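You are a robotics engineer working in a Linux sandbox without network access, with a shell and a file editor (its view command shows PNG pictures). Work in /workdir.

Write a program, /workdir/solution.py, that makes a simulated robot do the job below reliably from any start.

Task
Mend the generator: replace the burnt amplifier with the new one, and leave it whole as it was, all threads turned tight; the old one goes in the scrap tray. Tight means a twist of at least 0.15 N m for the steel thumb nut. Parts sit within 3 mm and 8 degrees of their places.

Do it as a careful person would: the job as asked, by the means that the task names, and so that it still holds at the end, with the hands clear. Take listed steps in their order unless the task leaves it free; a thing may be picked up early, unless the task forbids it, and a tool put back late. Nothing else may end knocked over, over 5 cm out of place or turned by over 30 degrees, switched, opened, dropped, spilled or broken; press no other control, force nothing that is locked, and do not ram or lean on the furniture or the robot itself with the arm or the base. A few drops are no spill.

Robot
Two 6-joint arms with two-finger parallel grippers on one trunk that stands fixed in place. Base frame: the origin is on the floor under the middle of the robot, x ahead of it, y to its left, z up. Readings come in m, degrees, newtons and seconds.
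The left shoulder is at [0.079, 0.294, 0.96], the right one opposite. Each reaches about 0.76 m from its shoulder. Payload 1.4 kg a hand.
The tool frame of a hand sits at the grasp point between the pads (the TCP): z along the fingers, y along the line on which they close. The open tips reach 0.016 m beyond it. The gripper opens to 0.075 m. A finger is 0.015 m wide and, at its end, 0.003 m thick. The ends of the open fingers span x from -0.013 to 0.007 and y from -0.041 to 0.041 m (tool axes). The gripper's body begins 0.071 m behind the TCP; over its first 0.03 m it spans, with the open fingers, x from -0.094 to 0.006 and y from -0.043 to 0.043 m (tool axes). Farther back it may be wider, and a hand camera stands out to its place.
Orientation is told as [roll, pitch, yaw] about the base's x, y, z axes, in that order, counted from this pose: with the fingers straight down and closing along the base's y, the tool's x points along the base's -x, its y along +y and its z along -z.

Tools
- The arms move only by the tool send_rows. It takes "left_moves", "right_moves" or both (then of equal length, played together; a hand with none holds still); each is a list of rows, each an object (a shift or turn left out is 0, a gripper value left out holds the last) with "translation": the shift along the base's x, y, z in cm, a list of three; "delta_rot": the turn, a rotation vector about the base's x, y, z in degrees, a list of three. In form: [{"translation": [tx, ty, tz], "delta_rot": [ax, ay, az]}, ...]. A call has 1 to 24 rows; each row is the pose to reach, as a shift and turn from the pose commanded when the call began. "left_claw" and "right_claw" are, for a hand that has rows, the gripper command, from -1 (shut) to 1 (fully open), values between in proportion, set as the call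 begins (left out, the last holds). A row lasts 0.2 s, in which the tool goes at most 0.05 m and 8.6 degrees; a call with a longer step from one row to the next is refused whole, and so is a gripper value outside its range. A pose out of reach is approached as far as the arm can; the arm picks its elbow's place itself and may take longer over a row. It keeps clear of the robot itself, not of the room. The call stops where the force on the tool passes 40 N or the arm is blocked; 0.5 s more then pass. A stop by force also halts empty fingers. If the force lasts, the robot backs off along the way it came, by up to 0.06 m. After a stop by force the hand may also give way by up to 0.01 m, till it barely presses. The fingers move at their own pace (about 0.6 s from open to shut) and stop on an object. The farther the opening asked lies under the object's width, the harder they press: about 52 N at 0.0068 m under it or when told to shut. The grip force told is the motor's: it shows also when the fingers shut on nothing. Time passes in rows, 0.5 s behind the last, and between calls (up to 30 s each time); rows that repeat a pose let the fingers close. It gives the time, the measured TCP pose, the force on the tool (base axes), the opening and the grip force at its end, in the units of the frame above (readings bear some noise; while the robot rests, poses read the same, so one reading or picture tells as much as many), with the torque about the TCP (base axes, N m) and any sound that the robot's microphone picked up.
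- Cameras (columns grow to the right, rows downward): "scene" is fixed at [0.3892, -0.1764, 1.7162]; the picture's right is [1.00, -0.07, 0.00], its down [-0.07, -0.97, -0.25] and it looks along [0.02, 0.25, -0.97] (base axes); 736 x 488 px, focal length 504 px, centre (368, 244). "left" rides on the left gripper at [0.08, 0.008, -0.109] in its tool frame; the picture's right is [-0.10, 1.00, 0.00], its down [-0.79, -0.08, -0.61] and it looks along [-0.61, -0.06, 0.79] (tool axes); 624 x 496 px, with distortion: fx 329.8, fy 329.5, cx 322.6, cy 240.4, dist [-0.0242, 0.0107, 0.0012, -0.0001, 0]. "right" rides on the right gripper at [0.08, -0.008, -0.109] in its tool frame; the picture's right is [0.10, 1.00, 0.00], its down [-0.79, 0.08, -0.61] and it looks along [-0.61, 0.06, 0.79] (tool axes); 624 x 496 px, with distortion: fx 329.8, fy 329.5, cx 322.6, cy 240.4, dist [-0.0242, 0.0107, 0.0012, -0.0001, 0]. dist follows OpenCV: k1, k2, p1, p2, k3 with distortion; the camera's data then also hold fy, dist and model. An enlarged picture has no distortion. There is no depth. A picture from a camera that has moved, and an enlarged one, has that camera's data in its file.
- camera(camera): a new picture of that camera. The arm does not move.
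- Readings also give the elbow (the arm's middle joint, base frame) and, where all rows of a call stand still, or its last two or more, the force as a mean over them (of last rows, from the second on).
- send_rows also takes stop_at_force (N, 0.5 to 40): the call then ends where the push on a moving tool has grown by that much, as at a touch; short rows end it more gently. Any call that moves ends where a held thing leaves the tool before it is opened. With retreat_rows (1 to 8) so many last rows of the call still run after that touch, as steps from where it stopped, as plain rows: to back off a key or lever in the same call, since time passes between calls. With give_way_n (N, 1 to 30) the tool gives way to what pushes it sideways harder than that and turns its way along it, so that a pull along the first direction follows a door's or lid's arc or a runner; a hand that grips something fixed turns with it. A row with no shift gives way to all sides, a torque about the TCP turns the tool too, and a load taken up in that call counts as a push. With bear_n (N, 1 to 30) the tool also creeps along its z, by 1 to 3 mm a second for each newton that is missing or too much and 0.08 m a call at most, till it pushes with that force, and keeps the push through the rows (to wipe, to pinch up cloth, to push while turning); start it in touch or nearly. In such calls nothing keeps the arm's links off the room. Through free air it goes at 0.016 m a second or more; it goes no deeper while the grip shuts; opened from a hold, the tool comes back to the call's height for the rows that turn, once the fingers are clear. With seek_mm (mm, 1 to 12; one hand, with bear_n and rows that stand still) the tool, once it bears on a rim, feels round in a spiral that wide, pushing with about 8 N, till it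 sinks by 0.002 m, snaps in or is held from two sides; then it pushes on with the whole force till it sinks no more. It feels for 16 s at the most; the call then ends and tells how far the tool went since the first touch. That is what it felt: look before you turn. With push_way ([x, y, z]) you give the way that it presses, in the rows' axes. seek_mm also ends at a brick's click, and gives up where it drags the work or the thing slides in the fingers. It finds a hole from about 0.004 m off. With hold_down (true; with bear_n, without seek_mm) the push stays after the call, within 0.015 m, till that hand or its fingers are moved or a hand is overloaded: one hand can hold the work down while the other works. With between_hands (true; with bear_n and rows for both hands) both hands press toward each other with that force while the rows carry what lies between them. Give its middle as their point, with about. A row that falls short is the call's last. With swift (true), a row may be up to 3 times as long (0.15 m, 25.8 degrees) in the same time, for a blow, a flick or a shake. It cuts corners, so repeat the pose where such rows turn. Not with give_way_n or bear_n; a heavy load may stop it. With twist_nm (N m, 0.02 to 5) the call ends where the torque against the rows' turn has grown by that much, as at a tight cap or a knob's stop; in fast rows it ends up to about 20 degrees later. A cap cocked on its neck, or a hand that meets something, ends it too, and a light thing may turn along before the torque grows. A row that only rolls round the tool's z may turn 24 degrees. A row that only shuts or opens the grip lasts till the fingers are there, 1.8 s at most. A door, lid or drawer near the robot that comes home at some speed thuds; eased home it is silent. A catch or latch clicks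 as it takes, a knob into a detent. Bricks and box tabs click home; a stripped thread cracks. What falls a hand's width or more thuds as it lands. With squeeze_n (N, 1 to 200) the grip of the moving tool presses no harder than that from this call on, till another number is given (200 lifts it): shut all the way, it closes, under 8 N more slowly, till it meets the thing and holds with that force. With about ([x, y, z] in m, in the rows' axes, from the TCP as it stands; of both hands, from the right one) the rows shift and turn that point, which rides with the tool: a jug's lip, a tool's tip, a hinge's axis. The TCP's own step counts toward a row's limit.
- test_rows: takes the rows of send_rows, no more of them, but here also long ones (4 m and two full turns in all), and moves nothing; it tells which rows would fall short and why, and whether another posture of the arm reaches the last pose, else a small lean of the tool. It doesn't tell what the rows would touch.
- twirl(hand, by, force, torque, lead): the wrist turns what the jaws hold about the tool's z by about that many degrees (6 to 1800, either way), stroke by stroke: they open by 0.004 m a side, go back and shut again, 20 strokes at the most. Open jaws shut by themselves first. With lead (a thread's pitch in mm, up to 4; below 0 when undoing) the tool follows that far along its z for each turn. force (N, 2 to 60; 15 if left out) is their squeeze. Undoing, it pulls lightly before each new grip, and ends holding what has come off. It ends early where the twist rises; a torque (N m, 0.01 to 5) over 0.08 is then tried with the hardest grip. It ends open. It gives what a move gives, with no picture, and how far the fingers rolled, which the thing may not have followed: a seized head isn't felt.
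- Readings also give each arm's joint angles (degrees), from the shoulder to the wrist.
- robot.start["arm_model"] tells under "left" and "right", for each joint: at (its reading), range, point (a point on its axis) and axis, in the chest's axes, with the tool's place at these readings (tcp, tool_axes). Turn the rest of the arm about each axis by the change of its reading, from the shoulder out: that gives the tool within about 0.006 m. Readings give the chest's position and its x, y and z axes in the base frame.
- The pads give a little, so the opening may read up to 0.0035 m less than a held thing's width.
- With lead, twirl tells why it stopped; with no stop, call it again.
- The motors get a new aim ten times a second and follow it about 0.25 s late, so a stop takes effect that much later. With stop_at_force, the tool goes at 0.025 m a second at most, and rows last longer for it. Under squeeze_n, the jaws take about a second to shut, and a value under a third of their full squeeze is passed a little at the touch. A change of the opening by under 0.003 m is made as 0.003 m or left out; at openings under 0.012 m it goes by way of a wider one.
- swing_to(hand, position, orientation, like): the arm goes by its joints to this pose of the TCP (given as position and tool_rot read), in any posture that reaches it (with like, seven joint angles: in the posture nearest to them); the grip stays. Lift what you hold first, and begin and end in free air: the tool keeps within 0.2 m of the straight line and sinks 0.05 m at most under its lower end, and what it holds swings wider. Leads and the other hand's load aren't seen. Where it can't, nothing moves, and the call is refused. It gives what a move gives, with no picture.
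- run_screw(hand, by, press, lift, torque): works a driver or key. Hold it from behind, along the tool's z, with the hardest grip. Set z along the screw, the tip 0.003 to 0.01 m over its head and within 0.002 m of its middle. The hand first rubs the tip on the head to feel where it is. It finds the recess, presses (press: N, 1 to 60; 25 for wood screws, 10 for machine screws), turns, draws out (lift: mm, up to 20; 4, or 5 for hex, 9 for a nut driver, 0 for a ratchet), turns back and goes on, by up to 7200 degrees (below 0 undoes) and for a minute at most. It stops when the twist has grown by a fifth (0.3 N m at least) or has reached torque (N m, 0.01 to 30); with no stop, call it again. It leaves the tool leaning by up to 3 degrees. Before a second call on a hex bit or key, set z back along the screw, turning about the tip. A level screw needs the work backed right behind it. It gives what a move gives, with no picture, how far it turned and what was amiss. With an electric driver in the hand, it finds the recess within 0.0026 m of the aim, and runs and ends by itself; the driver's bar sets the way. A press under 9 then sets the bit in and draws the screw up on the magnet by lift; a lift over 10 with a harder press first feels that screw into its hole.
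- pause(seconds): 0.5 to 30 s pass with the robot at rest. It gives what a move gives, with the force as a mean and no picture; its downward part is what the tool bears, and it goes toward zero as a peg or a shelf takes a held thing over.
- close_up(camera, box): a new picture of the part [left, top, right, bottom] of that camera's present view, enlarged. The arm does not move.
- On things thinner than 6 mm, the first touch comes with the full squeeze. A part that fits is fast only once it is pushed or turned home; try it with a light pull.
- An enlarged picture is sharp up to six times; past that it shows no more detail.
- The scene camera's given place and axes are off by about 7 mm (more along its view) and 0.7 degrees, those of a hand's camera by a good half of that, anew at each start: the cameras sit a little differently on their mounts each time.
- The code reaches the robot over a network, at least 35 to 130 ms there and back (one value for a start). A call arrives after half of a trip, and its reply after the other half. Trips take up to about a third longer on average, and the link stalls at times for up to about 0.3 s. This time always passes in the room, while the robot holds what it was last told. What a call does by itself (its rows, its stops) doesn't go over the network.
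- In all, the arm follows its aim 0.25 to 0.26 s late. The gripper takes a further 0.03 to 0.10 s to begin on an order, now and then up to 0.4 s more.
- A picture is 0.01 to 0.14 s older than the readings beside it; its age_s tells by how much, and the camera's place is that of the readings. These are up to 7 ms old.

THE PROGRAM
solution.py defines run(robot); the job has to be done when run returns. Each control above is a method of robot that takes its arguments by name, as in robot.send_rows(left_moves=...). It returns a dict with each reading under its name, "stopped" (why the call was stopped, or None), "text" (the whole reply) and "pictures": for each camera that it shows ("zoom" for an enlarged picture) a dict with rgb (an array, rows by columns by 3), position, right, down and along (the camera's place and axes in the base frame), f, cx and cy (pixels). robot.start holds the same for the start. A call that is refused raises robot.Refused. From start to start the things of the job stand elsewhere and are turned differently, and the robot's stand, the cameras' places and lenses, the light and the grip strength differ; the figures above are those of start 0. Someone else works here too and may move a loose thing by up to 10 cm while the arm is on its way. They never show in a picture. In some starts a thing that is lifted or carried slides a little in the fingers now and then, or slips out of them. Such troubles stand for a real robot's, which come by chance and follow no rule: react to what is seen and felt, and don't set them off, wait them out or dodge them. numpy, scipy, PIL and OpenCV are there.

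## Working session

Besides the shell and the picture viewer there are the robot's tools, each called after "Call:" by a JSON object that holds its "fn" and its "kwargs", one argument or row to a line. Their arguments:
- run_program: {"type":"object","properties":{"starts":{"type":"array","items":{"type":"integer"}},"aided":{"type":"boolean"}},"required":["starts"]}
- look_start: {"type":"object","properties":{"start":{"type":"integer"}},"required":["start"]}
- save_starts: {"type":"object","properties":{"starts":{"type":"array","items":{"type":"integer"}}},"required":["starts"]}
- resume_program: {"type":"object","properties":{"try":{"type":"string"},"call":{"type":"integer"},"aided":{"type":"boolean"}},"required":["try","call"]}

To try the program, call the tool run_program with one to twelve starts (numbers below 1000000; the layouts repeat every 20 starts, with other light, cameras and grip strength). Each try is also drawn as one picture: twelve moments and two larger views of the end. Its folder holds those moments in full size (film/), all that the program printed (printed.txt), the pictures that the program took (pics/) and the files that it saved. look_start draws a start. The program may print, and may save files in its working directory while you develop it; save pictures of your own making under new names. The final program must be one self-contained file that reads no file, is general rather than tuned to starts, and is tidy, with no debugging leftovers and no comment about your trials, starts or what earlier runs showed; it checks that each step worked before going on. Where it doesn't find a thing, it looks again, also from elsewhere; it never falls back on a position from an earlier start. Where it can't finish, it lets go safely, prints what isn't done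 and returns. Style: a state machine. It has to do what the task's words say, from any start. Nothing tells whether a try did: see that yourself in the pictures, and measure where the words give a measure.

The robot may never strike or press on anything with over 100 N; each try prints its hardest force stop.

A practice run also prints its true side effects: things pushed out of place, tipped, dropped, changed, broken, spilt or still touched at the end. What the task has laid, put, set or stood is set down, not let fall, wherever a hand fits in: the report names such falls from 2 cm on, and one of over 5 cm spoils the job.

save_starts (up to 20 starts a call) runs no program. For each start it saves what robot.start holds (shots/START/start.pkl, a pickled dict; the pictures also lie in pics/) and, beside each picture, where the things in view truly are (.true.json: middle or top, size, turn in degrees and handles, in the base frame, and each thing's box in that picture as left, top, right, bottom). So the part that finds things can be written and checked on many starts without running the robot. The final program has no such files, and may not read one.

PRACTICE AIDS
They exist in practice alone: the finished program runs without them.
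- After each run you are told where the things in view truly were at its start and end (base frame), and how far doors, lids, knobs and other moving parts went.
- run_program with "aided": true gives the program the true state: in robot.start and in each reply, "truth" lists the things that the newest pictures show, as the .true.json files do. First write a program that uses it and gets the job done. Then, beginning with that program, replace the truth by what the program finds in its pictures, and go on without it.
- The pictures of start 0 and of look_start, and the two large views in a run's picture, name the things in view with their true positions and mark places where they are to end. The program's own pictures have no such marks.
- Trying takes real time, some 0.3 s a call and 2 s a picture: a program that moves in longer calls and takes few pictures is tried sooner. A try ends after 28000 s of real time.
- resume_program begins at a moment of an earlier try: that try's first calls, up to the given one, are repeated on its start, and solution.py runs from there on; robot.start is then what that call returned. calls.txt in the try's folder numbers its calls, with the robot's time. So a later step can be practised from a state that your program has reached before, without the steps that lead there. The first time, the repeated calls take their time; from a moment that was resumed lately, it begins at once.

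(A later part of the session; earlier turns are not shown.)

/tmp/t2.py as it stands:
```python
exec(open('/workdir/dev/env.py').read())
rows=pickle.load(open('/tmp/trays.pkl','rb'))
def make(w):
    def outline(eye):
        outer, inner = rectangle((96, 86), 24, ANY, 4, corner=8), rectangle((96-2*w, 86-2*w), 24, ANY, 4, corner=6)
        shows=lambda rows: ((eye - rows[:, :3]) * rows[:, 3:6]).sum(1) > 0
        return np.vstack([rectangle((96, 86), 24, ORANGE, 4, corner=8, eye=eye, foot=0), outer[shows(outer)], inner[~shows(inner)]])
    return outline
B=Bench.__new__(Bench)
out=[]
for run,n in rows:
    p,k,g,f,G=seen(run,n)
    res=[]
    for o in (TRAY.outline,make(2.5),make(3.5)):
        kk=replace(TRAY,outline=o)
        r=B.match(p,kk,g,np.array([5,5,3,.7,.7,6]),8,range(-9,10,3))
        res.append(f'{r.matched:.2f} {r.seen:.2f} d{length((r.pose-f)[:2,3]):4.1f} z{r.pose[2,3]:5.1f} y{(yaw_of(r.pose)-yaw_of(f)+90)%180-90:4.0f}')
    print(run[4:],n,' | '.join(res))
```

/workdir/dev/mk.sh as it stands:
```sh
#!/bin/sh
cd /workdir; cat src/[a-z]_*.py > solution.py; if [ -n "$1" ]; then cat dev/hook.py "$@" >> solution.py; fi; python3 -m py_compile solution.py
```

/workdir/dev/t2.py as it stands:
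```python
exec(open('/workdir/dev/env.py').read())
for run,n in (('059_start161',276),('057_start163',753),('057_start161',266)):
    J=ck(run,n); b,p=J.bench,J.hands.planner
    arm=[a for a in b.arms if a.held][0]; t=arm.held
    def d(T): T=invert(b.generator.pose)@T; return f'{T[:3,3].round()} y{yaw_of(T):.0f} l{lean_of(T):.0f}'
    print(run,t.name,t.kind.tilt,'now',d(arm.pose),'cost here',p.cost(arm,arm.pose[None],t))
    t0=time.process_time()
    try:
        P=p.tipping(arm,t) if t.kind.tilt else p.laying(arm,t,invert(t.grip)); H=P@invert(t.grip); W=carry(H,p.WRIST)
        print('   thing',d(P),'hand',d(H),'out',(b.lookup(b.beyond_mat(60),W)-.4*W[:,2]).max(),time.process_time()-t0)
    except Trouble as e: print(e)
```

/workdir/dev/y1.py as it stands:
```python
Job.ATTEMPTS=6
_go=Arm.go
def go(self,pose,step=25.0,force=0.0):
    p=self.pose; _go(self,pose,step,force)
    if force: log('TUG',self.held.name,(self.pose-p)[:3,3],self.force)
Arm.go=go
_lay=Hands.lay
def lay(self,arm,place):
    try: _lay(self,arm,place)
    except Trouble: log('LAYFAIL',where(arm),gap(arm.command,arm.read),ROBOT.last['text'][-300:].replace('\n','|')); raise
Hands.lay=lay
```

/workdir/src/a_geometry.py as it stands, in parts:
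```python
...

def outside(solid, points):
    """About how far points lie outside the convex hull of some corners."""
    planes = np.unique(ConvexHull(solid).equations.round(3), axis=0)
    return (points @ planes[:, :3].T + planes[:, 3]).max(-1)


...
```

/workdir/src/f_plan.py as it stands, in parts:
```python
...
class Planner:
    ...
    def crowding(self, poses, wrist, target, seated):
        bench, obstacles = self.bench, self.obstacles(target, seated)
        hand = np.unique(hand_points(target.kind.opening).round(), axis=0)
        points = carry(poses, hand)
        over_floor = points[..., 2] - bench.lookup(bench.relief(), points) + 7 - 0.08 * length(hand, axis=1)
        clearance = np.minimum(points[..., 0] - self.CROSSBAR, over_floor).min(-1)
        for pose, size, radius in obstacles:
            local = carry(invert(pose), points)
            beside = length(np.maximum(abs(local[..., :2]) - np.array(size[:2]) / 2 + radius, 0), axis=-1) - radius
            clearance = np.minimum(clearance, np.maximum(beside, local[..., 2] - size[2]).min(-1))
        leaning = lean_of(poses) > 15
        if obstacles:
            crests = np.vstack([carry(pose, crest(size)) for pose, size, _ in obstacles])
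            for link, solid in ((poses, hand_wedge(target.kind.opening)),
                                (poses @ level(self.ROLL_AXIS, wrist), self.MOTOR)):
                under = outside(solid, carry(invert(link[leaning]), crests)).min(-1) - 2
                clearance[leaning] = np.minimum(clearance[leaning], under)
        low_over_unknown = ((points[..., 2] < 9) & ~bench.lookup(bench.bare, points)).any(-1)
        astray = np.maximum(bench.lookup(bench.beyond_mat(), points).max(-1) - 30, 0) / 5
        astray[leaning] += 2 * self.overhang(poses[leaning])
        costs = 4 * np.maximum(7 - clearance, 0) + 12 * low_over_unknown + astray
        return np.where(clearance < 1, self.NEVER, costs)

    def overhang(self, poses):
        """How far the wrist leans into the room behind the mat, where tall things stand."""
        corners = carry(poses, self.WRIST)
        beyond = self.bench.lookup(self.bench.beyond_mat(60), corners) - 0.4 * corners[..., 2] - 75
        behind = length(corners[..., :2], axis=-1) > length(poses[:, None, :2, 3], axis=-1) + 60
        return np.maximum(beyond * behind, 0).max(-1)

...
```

View /workdir/view/m.png

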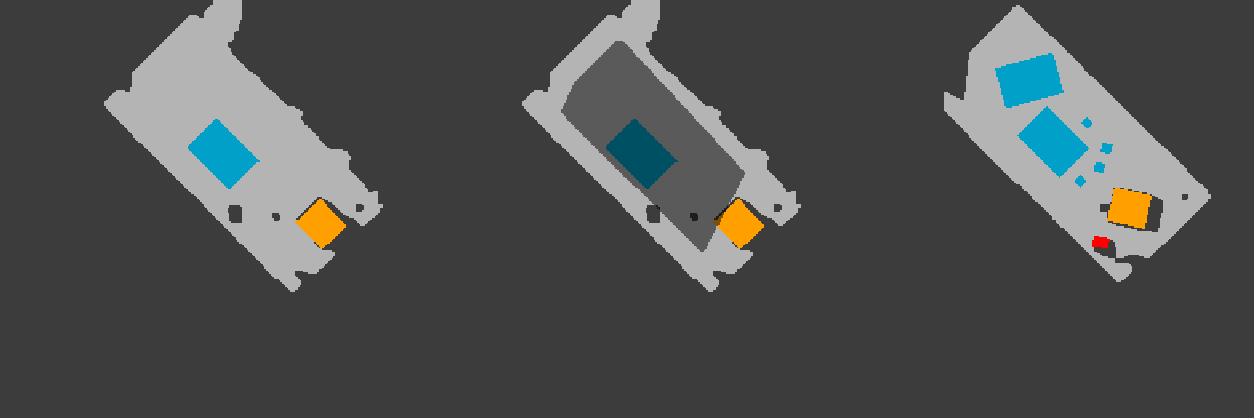

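```bash
cd /workdir && sed -i 's/0.4 \* corners\[..., 2\] - 75/0.4 * corners[..., 2] - 45/' src/f_plan.py && python3 dev/t2.py && awk 'length>120 {print FILENAME": "FNR}' src/*.py; sed -n 1,150p src/b_shapes.py; cat src/c_vision.py
```

```text
059_start161 burnt amplifier 180 now [-132.  141.   64.] y119 l41 cost here [344.]
   thing [-145.  -86.   13.] y60 l77 hand [-124.  -98.   28.] y-30 l42 out 125.13559536297598 0.50905206
057_start163 volume knob 90 now [-47. 111.  80.] y120 l34 cost here [104.]
   thing [-120.   -9.    7.] y-90 l77 hand [-120.    8.   23.] y90 l35 out 17.10871521365361 4.116433298
057_start161 burnt amplifier 0 now [-222.   46.   38.] y-31 l45 cost here [1000.]
   thing [-167.  140.    4.] y-180 l12 hand [-161.  140.   30.] y-1 l33 out 37.862783227360225 0.87803684
# ------------------------------------------------------------------------------------ shapes
# An edge is a row of point, outward normal, tangent and the mix of red, green and blue that
# falls when the edge is crossed outwards (zeros: any change of colour).

TEAL, YELLOW, RED, ORANGE, BROWN = (-1, .6, .4), (.5, .5, -1), (1, -1, 0), (1, 0, -1), (.3, -1, 0)
LIGHT, DARK, ANY = (1 / 3,) * 3, (-1 / 3,) * 3, (0, 0, 0)

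KNOB_SEATS = [(-30, -28, 40), (30, -28, 40)]
NUT_SEATS = [(-58, 28, 39), (58, 28, 39)]
COVER_SEAT = (0, 0, 36)
AMPLIFIER_SEAT = (0, 16, 12.8)
BOSS = (0, 13)              # the speaker on the cover, by which the cover is held
THREAD_PITCH, THREAD_LENGTH = 0.8, 5.0
TRAY_FLOOR, CASE_FLOOR, COVER_TOP, BOSS_TOP = 4.0, 10.0, 39.0, 53.0
AMPLIFIER_BOXES = np.array([[(-20, -13, 7.5), (20, 13, 9)], [(-12, -12, 9), (12, 12, 21)],     # board, heat sink
                            [(-15, -9, .7), (-13, 9, 7.5)], [(13, -9, .7), (15, 9, 7.5)],       # blades
                            [(-19, -3, 9), (19, 3, 17)]])                                       # capacitors


def edge_rows(points, normals, tangents, colour):
    return np.hstack(np.broadcast_arrays(points, normals, tangents, np.array(colour, float)))


def line(start, end, normal, colour, count):
    run = np.subtract(end, start, dtype=float)
    points = start + np.outer((np.arange(count) + .5) / count, run)
    return edge_rows(points, np.array(normal, float), run / length(run), colour)


def ring(centre, radius, colour, count):
    angle = np.arange(count) * 2 * np.pi / count
    normals = np.column_stack([np.cos(angle), np.sin(angle), 0 * angle])
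    return edge_rows(centre + radius * normals, normals, np.cross(UP, normals), colour)


def rectangle(sides, top, colour, spacing, corner=0.0, eye=None, foot=None):
    """Four edges. With an eye, the outline of a box: the walls that face it end at the foot."""
    rows = []
    for normal in np.array([[1, 0, 0], [0, 1, 0], [-1, 0, 0], [0, -1, 0]]):
        out = abs(normal[:2]) @ sides / 2
        half = sum(sides) / 2 - out - corner
        middle = normal * out + UP * (foot if eye is not None and eye @ normal > out else top)
        along = np.cross(UP, normal) * half
        rows.append(line(middle - along, middle + along, normal, colour, int(2 * half / spacing) + 1))
    return np.vstack(rows)


def cylinder(radius, low, high, colour, eye, face=False):
    """The outline of a cylinder as seen from the eye; with face, also all round the end that shows."""
    facing, aside = np.arctan2(eye[1], eye[0]), np.arccos(radius / max(length(eye[:2]), radius))
    count = round((high - low) / 1.6 * length(eye[:2]) / length(eye))
    rows = [line(radius * normal + low * UP, radius * normal + high * UP, normal, colour, count)
            for normal in turn(np.outer(np.degrees([facing - aside, facing + aside]), UP))[..., 0]]
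    for height, way in ((low, -1), (high, 1)):
        rim = ring((0, 0, height), radius, colour, round(3.6 * radius))
        flank_shows, end_shows = rim[:, 3:6] @ eye > radius, way * (eye[2] - height) > 0
        rim[:, 5] = way
        rows.append(rim[(flank_shows != end_shows) | (face and end_shows)])
    return np.vstack(rows)


def block(corners, colour, eye):
    """The outline of a box, given by its lowest and highest corner, as seen from the eye."""
    shows, rows = np.array([eye < corners[0], eye > corners[1]]), []
    for axes, sides in product(([1, 2], [2, 0], [0, 1]), product((0, 1), repeat=2)):
        if shows[sides, axes].sum() == 1:
            ends, normal = corners.copy(), np.zeros(3)
            ends[:, axes], normal[axes] = corners[sides, axes], np.subtract(sides, .5) * 2 ** .5
            in_sight = length(np.cross(ends[1] - ends[0], eye)) / length(eye)
            rows.append(line(*ends, normal, colour, round(in_sight / 1.7)))
    return np.vstack(rows)


def clear_of(boxes, rows, eye):
    """The edges beside which the eye looks past all the boxes."""
    spans = np.sort((boxes[:, :, None] - eye) / (rows[:, :3] + 0.5 * rows[:, 3:6] - eye + 1e-9), axis=1)
    return rows[(spans[:, 0].max(-1) > spans[:, 1].min(-1)).all(0)]


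def posed(rows, pose):
    axes = pose[:3, :3].T
    return np.hstack([carry(pose, rows[:, :3]), rows[:, 3:6] @ axes, rows[:, 6:9] @ axes, rows[:, 9:]])


def outline_at(pose, outline, eye):
    return posed(outline(carry(invert(pose), [eye])[0]), pose)


def knob_outline(eye):
    return ring((0, 0, 16.3), 8.1, YELLOW, 24)


def nut_outline(eye):
    return np.vstack([ring((0, 0, 14), 12.25, ANY, 50), ring((0, 0, 14), 2.8, DARK, 12)])


def whole_knob_outline(eye):
    rows, slope = [cylinder(10.75, 0, 15, ANY, eye)], (eye[2] - 8) / length(eye)
    if slope > 0.1:
        rows.append(ring((0, 0, 16.3), 8.1, YELLOW, round(20 + 50 * slope)))
    if slope < -0.3:
        rows.append(ring((0, 0, 0), 3.05, DARK, 20))
    return np.vstack(rows)


def whole_nut_outline(eye):
    rows, slope = [cylinder(12.25, 4, 14, ANY, eye, face=True)], (eye[2] - 7) / length(eye)
    if abs(slope) > 0.3:
        rows.append(ring((0, 0, 14 * (slope > 0)), 2.8, DARK, 24))
    if -0.7 < slope < 0.3:
        hub = ring((0, 0, 0), 6.9, ANY, 30)
        rows.append(hub[hub[:, 3:6] @ eye > 0])
    return np.vstack(rows)


def cover_outline(eye):
    return rectangle((150, 104), 3, TEAL, 4, corner=4, eye=eye, foot=1.2)


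def whole_cover_outline(eye):
    holes = [ring((x, y, 3), radius, ANY, 8) for seats, radius in ((KNOB_SEATS, 3.5), (NUT_SEATS, 3))
             for x, y, _ in seats]
    return np.vstack([cover_outline(eye), *holes])


def case_outline(eye):
    return np.vstack([rectangle((150, 104), 36, LIGHT, 5, corner=6),
                      rectangle((144, 98), 36, DARK, 5, corner=3)])


def fin_edges(start, end, count):
    """Both edges of each of the seven fins of the heat sink, between two points in y and z."""
    return np.vstack([line((x + .76 * s, *start), (x + .76 * s, *end), (s, 0, 0), LIGHT, count)
                      for x in np.linspace(-11.23, 11.23, 7) for s in (-1, 1)])


FIN_TOPS, FIN_ENDS = fin_edges((-11, 21), (11, 21), 4), [fin_edges((y, 13), (y, 21), 2) for y in (-11.75, 11.75)]


def amplifier_outline(eye, board=RED):
    low = np.vstack([rectangle((40, 26), 9.2, board, 2, corner=2)]
                    + [ring((x, 0, 17.2), 3.18, ANY, 16) for x in (-16, 16)])
    sight = (eye - low[:, :3]) / (eye[2] - low[:, 2:3])
    behind_sink = [abs(low[:, :2] + sight[:, :2] * share * (21 - low[:, 2:3])).max(1) < 12.5
                   for share in (.3, .6, 1)]
    return np.vstack([FIN_TOPS, low[~np.any(behind_sink, 0)]])


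def whole_amplifier_outline(eye):
    sight = eye / length(eye)
# ------------------------------------------------------------------------------------ vision

class Picture:
    """A picture, the pose of its camera and the pixels that the hand hides."""

    def __init__(self, data):
        self.image = cv2.GaussianBlur(np.asarray(data["rgb"], np.float32), (0, 0), 0.7)
        self.size = np.array(self.image.shape[1::-1])
        self.focal = np.array([data["f"], data.get("fy", data["f"])])
        self.centre = np.array([data["cx"], data["cy"]]) - 0.5
        self.distortion = data.get("dist", np.zeros(5))
        self.pose = frame(1000 * np.array(data["position"]) - MAT_LEVEL * UP,
                          square_axes([data["right"], data["down"], data["along"]]))
        self.hidden = np.zeros(self.image.shape[:2], np.uint8)

    def pixels(self, points):
        """Where points of the world lie in the picture."""
        local = (points - self.pose[:3, 3]) @ self.pose[:3, :3]
        x, y = np.moveaxis(local[..., :2] / np.maximum(local[..., 2:], 1), -1, 0)
        k1, k2, p1, p2, k3 = self.distortion
        r2 = np.minimum(x * x + y * y, 2.5)
        scale = 1 + r2 * (k1 + r2 * (k2 + r2 * k3))
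        bent = np.stack([x * scale + 2 * p1 * x * y + p2 * (r2 + 2 * x * x),
                         y * scale + p1 * (r2 + 2 * y * y) + 2 * p2 * x * y], -1)
        return np.clip(bent * self.focal + self.centre, -2e4, 2e4)

    def box_round(self, points, margin):
        """The part of the picture, in its own proportions, that holds the points."""
        pixels = self.pixels(points)
        low, high = pixels.min(0) - margin, pixels.max(0) + margin
        half = self.size / 2 * np.clip(((high - low) / self.size).max(), 1 / 6, 1)
        middle = np.clip((low + high) / 2, half, self.size - half)
        return [int(round(v)) for v in (*(middle - half), *(middle + half))]

    def hide(self, solid):
        hull = cv2.convexHull(np.round(self.pixels(solid)).astype(np.int32))
        cv2.fillConvexPoly(self.hidden, hull, 1)
        cv2.polylines(self.hidden, [hull], True, 1, 5)

    def without(self, solids):
        picture = copy(self)
        picture.hidden = self.hidden.copy()
        for solid in solids:
            picture.hide(solid)
        return picture

    def shows(self, pixels):
        inside = ((pixels > 3) & (pixels < self.size - 4)).all(-1)
        column, row = np.moveaxis(np.clip(np.round(pixels).astype(int), 0, self.size - 1), -1, 0)
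        return inside & (self.hidden[row, column] == 0)

    def colours(self, pixels):
        x, y = np.moveaxis(pixels.astype(np.float32), -1, 0)
        return cv2.remap(self.image, x, y, cv2.INTER_LINEAR, borderMode=cv2.BORDER_REPLICATE)

    def squarely(self, points):
        """Logarithms of the colours at a grid of points; NaN where they are not in view."""
        pixels = self.pixels(points)
        return np.where(self.shows(pixels)[..., None], np.log(self.colours(pixels) + 6), np.nan)


def grid(cells, step):
    """Level points round the origin, indexed by y and x."""
    offsets = np.arange(-cells, cells + 1) * float(step)
    return np.stack([*np.meshgrid(offsets, offsets), np.zeros((len(offsets),) * 2)], -1)


def smoothed(marks, operation):
    return cv2.morphologyEx(marks.astype(np.uint8), operation, np.ones((3, 3), np.uint8)) > 0


def search(picture, kind, around, radius, yaws, handicap=lambda places: 0):
    """Slides and turns a shape in the plane of a pose; yields scores and their poses, the best first."""
    patches, span, step = kind.patches, kind.span, kind.span / 2
    cells = int(radius / step)
    border = int((length(patches[:, :2], axis=1).max() + span) / step) + 2
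    planes = {z: picture.squarely(carry(around, grid(cells + border, step) + z * UP)) for z in set(patches[:, 2])}
    layers = {key: planes[key[0]] @ np.float32(key[1:]) if any(key[1:]) else planes[key[0]]
              for key in {(row[2], *row[9:]) for row in patches}}
    places = grid(cells, step)
    best, best_yaw = np.full(places.shape[:2], -np.inf), np.zeros(places.shape[:2])
    for yaw in yaws if kind.period else (0,):
        sides = [np.round((patches[:, :3] + s * span * patches[:, 3:6]) @ turn(yaw * UP).T / step)
                 .astype(int)[:, :2] + border for s in (-1, 1)]
        total = np.zeros(places.shape[:2], np.float32)
        for row, *spots in zip(patches, *sides, np.roll(sides[1], 1, 0)):
            inner, outer, beside = (layers[(row[2], *row[9:])][y:y + len(places), x:x + len(places)] for x, y in spots)
            contrast = inner - outer
            if not row[9:].any():
                contrast = length(contrast, axis=2) - length(outer - beside, axis=2)
            total += np.nan_to_num(np.tanh(2.5 * contrast), copy=False)
        best_yaw[total > best], best = yaw, np.maximum(best, total)
    scores = best / len(patches) - handicap(carry(around, places))
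    while True:
        cell = np.unravel_index(scores.argmax(), scores.shape)
        yield scores[cell], around @ level(places[cell], best_yaw[cell])
        scores[length(places - places[cell], axis=-1) < kind.size[1] / 2] = -np.inf


def project_edges(picture, pose, edges):
    """For each edge of a shape: its pixel, and the directions along it and outwards across it."""
    pixels, ahead, outside = (picture.pixels(carry(pose, edges[:, :3] + 0.1 * way))
                              for way in (0, edges[:, 6:9], edges[:, 3:6]))
    along = (ahead - pixels) / (length(ahead - pixels, axis=1, keepdims=True) + 1e-9)
    across = along[:, ::-1] * (1, -1)
    return pixels, along, across * np.sign((across * (outside - pixels)).sum(1, keepdims=True))


def slide(picture, kind, pose):
    """Slides a shape across the view, whichever way it lies; gives the best score and the pose for it."""
    edges, span = kind.sketch(carry(invert(pose), [picture.pose[:3, 3]])[0])
    pixels, _, across = project_edges(picture, pose, edges)
    scale = picture.focal[0] / carry(invert(picture.pose), [pose[:3, 3]])[0, 2]
    shifts = grid(11, span).reshape(-1, 3)
    inner, outer = (picture.colours(pixels[:, None] + scale * (shifts[:, :2] + s * span * across[:, None])) + 6
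                    for s in (-1, 1))
    fall = np.log(inner / outer)
    contrast = np.where(edges[:, 9:].any(1)[:, None], (fall * edges[:, None, 9:]).sum(2), length(fall, axis=2))
    scores = np.tanh(2.5 * contrast).mean(0)
    return scores.max(), frame(picture.pose[:3, :3] @ shifts[scores.argmax()]) @ pose


def trace_edges(picture, pose, edges, reach):
    """For each edge of a shape: the best match across it, that direction, and whether one was found."""
    pixels, along, across = project_edges(picture, pose, edges)
    offsets = np.arange(-reach - 2, reach + 2.01, 0.5)
    samples = pixels[:, None] + offsets[:, None] * across[:, None]
    profile = sum(picture.colours(samples + side * along[:, None]) for side in (-1.5, 0, 1.5)) / 3
    fall, offsets = profile[:, :-4] - profile[:, 4:], offsets[2:-2]
    strength = np.where(edges[:, 9:].any(1)[:, None], (fall * edges[:, None, 9:]).sum(2),
                        length(fall, axis=2) / 1.7)
    peak = (strength >= np.roll(strength, 1, 1)) & (strength > np.roll(strength, -1, 1))
    merit = (peak * strength * np.exp(-0.5 * (offsets / reach) ** 2))[:, 2:-2]
    best, each = merit.argmax(1) + 2, np.arange(len(edges))
    before, top, after = (strength[each, best + k] for k in (-2, 0, 2))
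    offset = offsets[best] + np.clip(0.5 * (before - after) / np.minimum(before - 2 * top + after, -1e-6), -1, 1)
    matches = pixels + offset[:, None] * across
    return matches, across, (merit.max(1) > 4) & picture.shows(matches)


@dataclass
class Fit:
    pose: np.ndarray
    matched: float          # share of the edges in view that lie on an edge of the picture
    seen: float             # share of the edges that are in view
    pinned: float           # share that matches in the direction in which the edges hold it least

    @property
    def good(self):
        return self.matched > 0.55 and self.seen > 0.25

    @property
    def merit(self):
        return self.matched * self.seen ** 0.3

    @property
    def certainty(self):
        """Stricter than the merit: a few parallel lines, which many things have, count for little."""
        return (self.matched + min(self.matched, self.pinned)) / 2 * self.seen ** 0.4


def fit(picture, outline, guess, reach, doubt, rough=0.25):
    """Fits a shape to the picture's edges.

    reach: how far (mm) its edges may lie from the guess. doubt: how far each of the three shifts
    and three turns, in the shape's own axes, is expected to be off.
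    """
    scale = picture.focal[0] / length(picture.pose[:3, 3] - guess[:3, 3])
    grain = max(1.0, rough * scale)
    prior = np.diag(1 / np.square(np.array(doubt, float)))
    change, pose = np.zeros(6), guess
    trials = np.vstack([np.zeros(6), 1e-3 * np.eye(6)])
    for span in np.geomspace(max(reach * scale, 2 * grain), 2 * grain, 6):
        edges = outline(carry(invert(pose), picture.pose[None, :3, 3])[0])
        matches, across, found = trace_edges(picture, pose, edges, span)
        for sharpness in (2, 3, 4, 5):
            pixels = picture.pixels(carry(guess @ nudge(change + trials), edges[:, :3]))
            misses = ((pixels - matches) * across).sum(2)
            slopes = (misses[1:] - misses[0]) / 1e-3
            weights = found / (1 + (misses[0] / max(0.6 * grain, span / sharpness)) ** 2) ** 2 / grain ** 2
            change = change - np.linalg.solve((slopes * weights) @ slopes.T + prior,
                                              slopes @ (weights * misses[0]) + prior @ change)
        pose = guess @ nudge(change)
    in_view = picture.shows(pixels[0])
    hits = found & in_view & (abs(misses[0]) < grain)
    firmness = [np.linalg.eigvalsh(across[some].T @ across[some])[0] for some in (hits, in_view)]
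    return Fit(pose, hits.sum() / max(in_view.sum(), 1), in_view.mean(), firmness[0] / max(firmness[1], 1))
```

```bash
cd /workdir && sed -i 's/^def outside(solid, points)/def distance_from(solid, points)/' src/a_geometry.py && sed -i 's/under = outside(solid/under = distance_from(solid/' src/f_plan.py && python3 dev/t2.py | head -2 && rm -rf old/src_060 && cp -r src old/src_060 && dev/mk.sh dev/y1.py
```

```text
059_start161 burnt amplifier 180 now [-132.  141.   64.] y119 l41 cost here [344.]
   thing [-145.  -86.   13.] y60 l77 hand [-124.  -98.   28.] y-30 l42 out 125.13559536297598 0.5559788999999999
```

Call:
{"fn": "run_program", "kwargs": {
  "starts": [1000,1001,1002,1003,1004,1005,1006,1007,1008,1009,1010,1011]
}}

```text
start 1000: the program ran to its end; ended at 1229 s after 600 calls; force stops 0; side effects: none; picture: runs/060_start1000/film.png
truly, at the start (base frame, m): generator cover middle [0.407, 0.088, 0.79], turned -45.0 degrees; amplifier middle [0.575, 0.026, 0.756], turned -145.0 degrees; steel thumb nut middle [0.385, 0.149, 0.792], turned -45.0 degrees; steel thumb nut middle [0.467, 0.067, 0.792], turned -45.0 degrees; ribbed knob middle [0.366, 0.09, 0.794], turned -45.0 degrees; ribbed knob middle [0.408, 0.047, 0.794], turned -45.0 degrees; scrap tray top [0.557, -0.109, 0.75], turned -154.0 degrees; generator case middle [0.407, 0.088, 0.771], turned -45.0 degrees; repair work board middle [0.421, 0.103, 0.747], turned -45.0 degrees; scrap tray middle [0.557, -0.109, 0.758], turned 26.0 degrees; generator leaflet middle [0.643, 0.302, 0.873], turned -52.0 degrees
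truly, at the end (base frame, m): generator cover middle [0.415, 0.093, 0.79], turned -46.0 degrees; steel thumb nut middle [0.395, 0.154, 0.792], turned -8.0 degrees; steel thumb nut middle [0.476, 0.071, 0.792], turned -9.0 degrees; ribbed knob middle [0.374, 0.095, 0.794], turned -46.0 degrees; ribbed knob middle [0.416, 0.052, 0.794], turned -46.0 degrees; burnt amplifier middle [0.555, -0.111, 0.76], turned -94.0 degrees; scrap tray top [0.557, -0.109, 0.75], turned -154.0 degrees; folded club t-shirt middle [0.232, 0.567, 0.771], turned -44.0 degrees; folded club t-shirt middle [0.235, 0.576, 0.75], turned -46.0 degrees
Trouble in 'turn the nuts on tight': the right nut has been moved.
The generator is mended.

start 1001: the program ran to its end; ended at 978 s after 488 calls; force stops 0; side effects: none; picture: runs/060_start1001/film.png
truly, at the start (base frame, m): generator cover middle [0.371, 0.124, 0.79], turned -45.0 degrees; amplifier middle [0.327, 0.243, 0.756], turned -16.0 degrees; steel thumb nut middle [0.35, 0.185, 0.792], turned -45.0 degrees; steel thumb nut middle [0.432, 0.103, 0.792], turned -45.0 degrees; ribbed knob middle [0.33, 0.125, 0.794], turned -45.0 degrees; ribbed knob middle [0.373, 0.083, 0.794], turned -45.0 degrees; scrap tray top [0.54, 0.059, 0.75], turned -150.0 degrees; generator case middle [0.371, 0.124, 0.771], turned -45.0 degrees; repair work board middle [0.385, 0.138, 0.747], turned -45.0 degrees; generator leaflet middle [0.53, 0.404, 0.873], turned -40.0 degrees; scrap tray middle [0.54, 0.059, 0.758], turned 30.0 degrees; folded club t-shirt middle [0.196, 0.602, 0.771], turned -44.0 degrees
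truly, at the end (base frame, m): generator cover middle [0.373, 0.124, 0.79], turned -46.0 degrees; steel thumb nut middle [0.352, 0.185, 0.792], turned 24.0 degrees; steel thumb nut middle [0.433, 0.102, 0.792], turned 6.0 degrees; ribbed knob middle [0.332, 0.126, 0.794], turned -46.0 degrees; ribbed knob middle [0.373, 0.083, 0.794], turned -47.0 degrees; burnt amplifier middle [0.533, 0.065, 0.76], turned -29.0 degrees; scrap tray top [0.54, 0.059, 0.75], turned -150.0 degrees; folded club t-shirt middle [0.196, 0.602, 0.771], turned -44.0 degrees; generator leaflet middle [0.53, 0.404, 0.873], turned -40.0 degrees; generator case middle [0.373, 0.124, 0.771], turned -46.0 degrees; repair work board middle [0.385, 0.138, 0.747], turned -45.0 degrees
Trouble in 'turn the nuts on tight': the right nut has been moved.
The generator is mended.

start 1002: the program ran to its end; ended at 947 s after 480 calls; force stops 0; side effects: none; picture: runs/060_start1002/film.png
truly, at the start (base frame, m): generator cover middle [0.336, 0.088, 0.79], turned -45.0 degrees; amplifier middle [0.431, -0.111, 0.756], turned 12.0 degrees; steel thumb nut middle [0.315, 0.149, 0.792], turned -45.0 degrees; steel thumb nut middle [0.397, 0.067, 0.792], turned -45.0 degrees; ribbed knob middle [0.295, 0.09, 0.794], turned -45.0 degrees; ribbed knob middle [0.337, 0.047, 0.794], turned -45.0 degrees; scrap tray top [0.488, 0.024, 0.75], turned 19.0 degrees; generator case middle [0.336, 0.088, 0.771], turned -45.0 degrees; repair work board middle [0.35, 0.103, 0.747], turned -45.0 degrees; generator leaflet middle [0.487, 0.379, 0.873], turned -43.0 degrees; scrap tray middle [0.488, 0.024, 0.758], turned -161.0 degrees; folded club t-shirt middle [0.161, 0.567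, 0.771], turned -44.0 degrees
truly, at the end (base frame, m): generator cover middle [0.335, 0.09, 0.79], turned -46.0 degrees; steel thumb nut middle [0.314, 0.151, 0.792], turned -25.0 degrees; steel thumb nut middle [0.395, 0.067, 0.792], turned -8.0 degrees; ribbed knob middle [0.294, 0.091, 0.794], turned -46.0 degrees; ribbed knob middle [0.336, 0.048, 0.794], turned -46.0 degrees; burnt amplifier middle [0.488, 0.025, 0.76], turned 79.0 degrees; scrap tray top [0.488, 0.024, 0.75], turned 19.0 degrees; folded club t-shirt middle [0.161, 0.567, 0.771], turned -44.0 degrees; folded club t-shirt middle [0.164, 0.576, 0.75], turned -46.0 degrees; generator leaflet middle [0.487, 0.379, 0.873], turned -43.0 degrees; generator case middle [0.335, 0.089, 0.771], turned -46.0 degrees; repair work board middle [0.35, 0.103, 0.747], turned -45.0 degrees
The generator is mended.

start 1003: the program ran to its end; ended at 1196 s after 576 calls; force stops 0; side effects: none; picture: runs/060_start1003/film.png
truly, at the start (base frame, m): generator cover middle [0.477, 0.159, 0.79], turned -45.0 degrees; amplifier middle [0.472, 0.028, 0.756], turned 95.0 degrees; steel thumb nut middle [0.456, 0.22, 0.792], turned -45.0 degrees; steel thumb nut middle [0.538, 0.138, 0.792], turned -45.0 degrees; ribbed knob middle [0.436, 0.161, 0.794], turned -45.0 degrees; ribbed knob middle [0.479, 0.118, 0.794], turned -45.0 degrees; scrap tray top [0.686, 0.007, 0.75], turned 135.0 degrees; generator case middle [0.477, 0.159, 0.771], turned -45.0 degrees; repair work board middle [0.491, 0.173, 0.747], turned -45.0 degrees; folded club t-shirt middle [0.302, 0.638, 0.771], turned -44.0 degrees; folded club t-shirt middle [0.305, 0.647, 0.75], turned -46.0 degrees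; generator leaflet middle [0.704, 0.376, 0.873], turned -40.0 degrees
truly, at the end (base frame, m): generator cover middle [0.48, 0.17, 0.79], turned -45.0 degrees; steel thumb nut middle [0.459, 0.231, 0.792], turned -38.0 degrees; steel thumb nut middle [0.542, 0.149, 0.792], turned -18.0 degrees; ribbed knob middle [0.44, 0.171, 0.794], turned -47.0 degrees; ribbed knob middle [0.482, 0.129, 0.794], turned -45.0 degrees; burnt amplifier middle [0.678, 0.018, 0.76], turned -45.0 degrees; scrap tray top [0.686, 0.007, 0.75], turned 135.0 degrees; folded club t-shirt middle [0.302, 0.638, 0.771], turned -44.0 degrees; folded club t-shirt middle [0.305, 0.647, 0.75], turned -46.0 degrees
The generator is mended.

start 1004: the program ran to its end; ended at 1054 s after 515 calls; force stops 0; side effects: none; picture: runs/060_start1004/film.png
truly, at the start (base frame, m): generator cover middle [0.477, 0.159, 0.79], turned -45.0 degrees; amplifier middle [0.482, 0.032, 0.756], turned 95.0 degrees; steel thumb nut middle [0.456, 0.22, 0.792], turned -45.0 degrees; steel thumb nut middle [0.538, 0.138, 0.792], turned -45.0 degrees; ribbed knob middle [0.436, 0.161, 0.794], turned -45.0 degrees; ribbed knob middle [0.479, 0.118, 0.794], turned -45.0 degrees; scrap tray top [0.611, 0.1, 0.75], turned -137.0 degrees; generator case middle [0.477, 0.159, 0.771], turned -45.0 degrees; repair work board middle [0.491, 0.173, 0.747], turned -45.0 degrees; scrap tray middle [0.611, 0.1, 0.758], turned 43.0 degrees; folded club t-shirt middle [0.302, 0.638, 0.771], turned -44.0 degrees
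truly, at the end (base frame, m): generator cover middle [0.485, 0.164, 0.79], turned -44.0 degrees; steel thumb nut middle [0.462, 0.225, 0.792], turned -7.0 degrees; steel thumb nut middle [0.546, 0.144, 0.792], turned 141.0 degrees; ribbed knob middle [0.443, 0.166, 0.794], turned -46.0 degrees; ribbed knob middle [0.486, 0.124, 0.794], turned -44.0 degrees; burnt amplifier middle [0.603, 0.104, 0.76], turned -17.0 degrees; scrap tray top [0.611, 0.1, 0.75], turned -137.0 degrees; folded club t-shirt middle [0.302, 0.638, 0.771], turned -44.0 degrees; folded club t-shirt middle [0.305, 0.647, 0.75], turned -46.0 degrees; generator case middle [0.484, 0.165, 0.771], turned -44.0 degrees
The generator is mended.

start 1005: the program ran to its end; ended at 1294 s after 642 calls; force stops 0; side effects: none; picture: runs/060_start1005/film.png
truly, at the start (base frame, m): generator cover middle [0.407, 0.018, 0.79], turned -45.0 degrees; amplifier middle [0.464, -0.147, 0.756], turned -36.0 degrees; steel thumb nut middle [0.385, 0.078, 0.792], turned -45.0 degrees; steel thumb nut middle [0.467, -0.004, 0.792], turned -45.0 degrees; ribbed knob middle [0.366, 0.019, 0.794], turned -45.0 degrees; ribbed knob middle [0.408, -0.023, 0.794], turned -45.0 degrees; scrap tray top [0.615, -0.134, 0.75], turned 135.0 degrees; generator case middle [0.407, 0.018, 0.771], turned -45.0 degrees; repair work board middle [0.421, 0.032, 0.747], turned -45.0 degrees; generator leaflet middle [0.619, 0.282, 0.873], turned -41.0 degrees; folded club t-shirt middle [0.232, 0.496, 0.771], turned -44.0 degrees; folded club t-shirt middle [0.235, 0.506, 0.75], turned -46.0 degrees; scrap tray middle [0.615, -0.134, 0.758], turned -45.0 degrees
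truly, at the end (base frame, m): generator cover middle [0.417, 0.025, 0.79], turned -44.0 degrees; steel thumb nut middle [0.396, 0.085, 0.792], turned -163.0 degrees; steel thumb nut middle [0.479, 0.004, 0.792], turned -29.0 degrees; ribbed knob middle [0.377, 0.025, 0.794], turned -44.0 degrees; ribbed knob middle [0.42, -0.016, 0.794], turned -44.0 degrees; burnt amplifier middle [0.604, -0.143, 0.76], turned -46.0 degrees; scrap tray top [0.615, -0.135, 0.75], turned 135.0 degrees; folded club t-shirt middle [0.232, 0.496, 0.771], turned -44.0 degrees; folded club t-shirt middle [0.235, 0.506, 0.75], turned -46.0 degrees
Trouble in 'plug in the new amplifier': the new amplifier does not go in.
The generator is mended.

start 1006: the program ran to its end; ended at 1128 s after 554 calls; force stops 0; side effects: none; picture: runs/060_start1006/film.png
truly, at the start (base frame, m): generator cover middle [0.477, 0.018, 0.79], turned -45.0 degrees; amplifier middle [0.474, -0.141, 0.756], turned -130.0 degrees; steel thumb nut middle [0.456, 0.078, 0.792], turned -45.0 degrees; steel thumb nut middle [0.538, -0.004, 0.792], turned -45.0 degrees; ribbed knob middle [0.436, 0.019, 0.794], turned -45.0 degrees; ribbed knob middle [0.479, -0.023, 0.794], turned -45.0 degrees; scrap tray top [0.615, -0.181, 0.75], turned -94.0 degrees; generator case middle [0.477, 0.018, 0.771], turned -45.0 degrees; repair work board middle [0.491, 0.032, 0.747], turned -45.0 degrees; generator leaflet middle [0.614, 0.296, 0.873], turned -44.0 degrees; scrap tray middle [0.615, -0.181, 0.758], turned 86.0 degrees; folded club t-shirt middle [0.302, 0.496, 0.771], turned -44.0 degrees; folded club t-shirt middle [0.305, 0.506, 0.75], turned -46.0 degrees
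truly, at the end (base frame, m): generator cover middle [0.483, 0.026, 0.79], turned -45.0 degrees; steel thumb nut middle [0.461, 0.086, 0.792], turned 14.0 degrees; steel thumb nut middle [0.544, 0.005, 0.792], turned -38.0 degrees; ribbed knob middle [0.442, 0.027, 0.794], turned -45.0 degrees; ribbed knob middle [0.484, -0.015, 0.794], turned -46.0 degrees; burnt amplifier middle [0.599, -0.178, 0.76], turned -33.0 degrees; scrap tray top [0.614, -0.182, 0.75], turned -95.0 degrees; folded club t-shirt middle [0.302, 0.496, 0.771], turned -44.0 degrees; folded club t-shirt middle [0.305, 0.506, 0.75], turned -46.0 degrees
The generator is mended.

start 1007: the program ran to its end; ended at 976 s after 478 calls; force stops 0; side effects: none; picture: runs/060_start1007/film.png
truly, at the start (base frame, m): generator cover middle [0.371, 0.194, 0.79], turned -45.0 degrees; amplifier middle [0.523, 0.108, 0.756], turned 36.0 degrees; steel thumb nut middle [0.35, 0.255, 0.792], turned -45.0 degrees; steel thumb nut middle [0.432, 0.173, 0.792], turned -45.0 degrees; ribbed knob middle [0.33, 0.196, 0.794], turned -45.0 degrees; ribbed knob middle [0.373, 0.153, 0.794], turned -45.0 degrees; scrap tray top [0.58, 0.042, 0.75], turned 135.0 degrees; generator case middle [0.371, 0.194, 0.771], turned -45.0 degrees; repair work board middle [0.385, 0.209, 0.747], turned -45.0 degrees; generator leaflet middle [0.617, 0.428, 0.873], turned -48.0 degrees; scrap tray middle [0.58, 0.042, 0.758], turned -45.0 degrees; folded club t-shirt middle [0.196, 0.673, 0.771], turned -44.0 degrees; folded club t-shirt middle [0.199, 0.682, 0.75], turned -46.0 degrees
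truly, at the end (base frame, m): generator cover middle [0.371, 0.195, 0.79], turned -45.0 degrees; steel thumb nut middle [0.35, 0.256, 0.792], turned -7.0 degrees; steel thumb nut middle [0.432, 0.174, 0.792], turned -21.0 degrees; ribbed knob middle [0.33, 0.196, 0.794], turned -45.0 degrees; ribbed knob middle [0.373, 0.154, 0.794], turned -45.0 degrees; burnt amplifier middle [0.562, 0.054, 0.76], turned -15.0 degrees; scrap tray top [0.58, 0.042, 0.75], turned 135.0 degrees; folded club t-shirt middle [0.196, 0.673, 0.771], turned -44.0 degrees; folded club t-shirt middle [0.199, 0.682, 0.75], turned -46.0 degrees; generator case middle [0.371, 0.195, 0.771], turned -45.0 degrees; repair work board middle [0.385, 0.209, 0.747], turned -45.0 degrees; generator leaflet middle [0.617, 0.428, 0.873], turned -48.0 degrees
The generator is mended.

start 1008: the program ran to its end; ended at 1067 s after 530 calls; force stops 0; side effects: none; picture: runs/060_start1008/film.png
truly, at the start (base frame, m): generator cover middle [0.442, 0.194, 0.79], turned -45.0 degrees; amplifier middle [0.533, -0.035, 0.756], turned 170.0 degrees; steel thumb nut middle [0.421, 0.255, 0.792], turned -45.0 degrees; steel thumb nut middle [0.503, 0.173, 0.792], turned -45.0 degrees; ribbed knob middle [0.401, 0.196, 0.794], turned -45.0 degrees; ribbed knob middle [0.443, 0.153, 0.794], turned -45.0 degrees; scrap tray top [0.603, 0.053, 0.75], turned -13.0 degrees; generator case middle [0.442, 0.194, 0.771], turned -45.0 degrees; repair work board middle [0.456, 0.209, 0.747], turned -45.0 degrees; generator leaflet middle [0.632, 0.443, 0.873], turned -47.0 degrees; scrap tray middle [0.603, 0.053, 0.758], turned 167.0 degrees; folded club t-shirt middle [0.267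, 0.673, 0.771], turned -44.0 degrees; folded club t-shirt middle [0.27, 0.682, 0.75], turned -46.0 degrees
truly, at the end (base frame, m): generator cover middle [0.446, 0.195, 0.79], turned -45.0 degrees; steel thumb nut middle [0.425, 0.256, 0.792], turned 14.0 degrees; steel thumb nut middle [0.507, 0.174, 0.792], turned -44.0 degrees; ribbed knob middle [0.405, 0.197, 0.794], turned -45.0 degrees; ribbed knob middle [0.448, 0.154, 0.794], turned -48.0 degrees; burnt amplifier middle [0.583, 0.057, 0.76], turned -13.0 degrees; scrap tray top [0.603, 0.053, 0.75], turned -13.0 degrees; folded club t-shirt middle [0.267, 0.673, 0.771], turned -44.0 degrees; folded club t-shirt middle [0.27, 0.682, 0.75], turned -46.0 degrees; generator case middle [0.446, 0.195, 0.771], turned -45.0 degrees; repair work board middle [0.456, 0.209, 0.747], turned -45.0 degrees
The generator is mended.

start 1009: the program ran to its end; ended at 1090 s after 544 calls; force stops 0; side effects: none; picture: runs/060_start1009/film.png
truly, at the start (base frame, m): generator cover middle [0.371, 0.053, 0.79], turned -45.0 degrees; amplifier middle [0.526, 0.048, 0.756], turned 97.0 degrees; steel thumb nut middle [0.35, 0.114, 0.792], turned -45.0 degrees; steel thumb nut middle [0.432, 0.032, 0.792], turned -45.0 degrees; ribbed knob middle [0.33, 0.054, 0.794], turned -45.0 degrees; ribbed knob middle [0.373, 0.012, 0.794], turned -45.0 degrees; scrap tray top [0.44, -0.181, 0.75], turned 19.0 degrees; generator case middle [0.371, 0.053, 0.771], turned -45.0 degrees; repair work board middle [0.385, 0.067, 0.747], turned -45.0 degrees; scrap tray middle [0.44, -0.181, 0.758], turned -161.0 degrees; generator leaflet middle [0.602, 0.287, 0.873], turned -44.0 degrees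; folded club t-shirt middle [0.196, 0.532, 0.771], turned -44.0 degrees
truly, at the end (base frame, m): generator cover middle [0.372, 0.053, 0.79], turned -45.0 degrees; steel thumb nut middle [0.35, 0.114, 0.792], turned -11.0 degrees; steel thumb nut middle [0.432, 0.032, 0.792], turned -47.0 degrees; ribbed knob middle [0.331, 0.055, 0.794], turned -47.0 degrees; ribbed knob middle [0.373, 0.013, 0.794], turned -45.0 degrees; burnt amplifier middle [0.44, -0.183, 0.76], turned 140.0 degrees; folded club t-shirt middle [0.196, 0.532, 0.771], turned -44.0 degrees; scrap tray middle [0.44, -0.181, 0.758], turned -161.0 degrees
Trouble in 'put the cover on': the cover has been moved.
The generator is mended.

start 1010: the program ran to its end; ended at 1145 s after 545 calls; force stops 0; side effects: none; picture: runs/060_start1010/film.png
truly, at the start (base frame, m): generator cover middle [0.407, 0.018, 0.79], turned -45.0 degrees; amplifier middle [0.537, 0.067, 0.756], turned 171.0 degrees; steel thumb nut middle [0.385, 0.078, 0.792], turned -45.0 degrees; steel thumb nut middle [0.467, -0.004, 0.792], turned -45.0 degrees; ribbed knob middle [0.366, 0.019, 0.794], turned -45.0 degrees; ribbed knob middle [0.408, -0.023, 0.794], turned -45.0 degrees; scrap tray top [0.615, -0.134, 0.75], turned 135.0 degrees; generator case middle [0.407, 0.018, 0.771], turned -45.0 degrees; repair work board middle [0.421, 0.032, 0.747], turned -45.0 degrees; scrap tray middle [0.615, -0.134, 0.758], turned -45.0 degrees; generator leaflet middle [0.677, 0.208, 0.873], turned -45.0 degrees; folded club t-shirt middle [0.232, 0.496, 0.771], turned -44.0 degrees
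truly, at the end (base frame, m): generator cover middle [0.408, 0.019, 0.79], turned -44.0 degrees; steel thumb nut middle [0.386, 0.08, 0.792], turned -16.0 degrees; steel thumb nut middle [0.469, -0.001, 0.792], turned -45.0 degrees; ribbed knob middle [0.367, 0.02, 0.794], turned -45.0 degrees; ribbed knob middle [0.41, -0.021, 0.794], turned -38.0 degrees; burnt amplifier middle [0.606, -0.136, 0.76], turned -164.0 degrees; scrap tray top [0.615, -0.134, 0.75], turned 135.0 degrees
The generator is mended.

start 1011: the program ran to its end; ended at 1014 s after 499 calls; force stops 0; side effects: none; picture: runs/060_start1011/film.png
truly, at the start (base frame, m): generator cover middle [0.477, 0.159, 0.79], turned -45.0 degrees; amplifier middle [0.45, 0.311, 0.756], turned -22.0 degrees; steel thumb nut middle [0.456, 0.22, 0.792], turned -45.0 degrees; steel thumb nut middle [0.538, 0.138, 0.792], turned -45.0 degrees; ribbed knob middle [0.436, 0.161, 0.794], turned -45.0 degrees; ribbed knob middle [0.479, 0.118, 0.794], turned -45.0 degrees; scrap tray top [0.662, 0.045, 0.75], turned 46.0 degrees; generator case middle [0.477, 0.159, 0.771], turned -45.0 degrees; repair work board middle [0.491, 0.173, 0.747], turned -45.0 degrees; generator leaflet middle [0.714, 0.388, 0.873], turned -49.0 degrees; folded club t-shirt middle [0.302, 0.638, 0.771], turned -44.0 degrees; folded club t-shirt middle [0.305, 0.647, 0.75], turned -46.0 degrees; scrap tray middle [0.662, 0.045, 0.758], turned -134.0 degrees
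truly, at the end (base frame, m): generator cover middle [0.487, 0.166, 0.79], turned -44.0 degrees; steel thumb nut middle [0.464, 0.226, 0.792], turned -173.0 degrees; steel thumb nut middle [0.548, 0.146, 0.792], turned -34.0 degrees; ribbed knob middle [0.446, 0.166, 0.794], turned -46.0 degrees; ribbed knob middle [0.489, 0.125, 0.794], turned -45.0 degrees; burnt amplifier middle [0.654, 0.05, 0.76], turned -12.0 degrees; scrap tray top [0.662, 0.045, 0.75], turned 46.0 degrees; folded club t-shirt middle [0.302, 0.638, 0.771], turned -44.0 degrees; folded club t-shirt middle [0.305, 0.647, 0.75], turned -46.0 degrees
The generator is mended.
```

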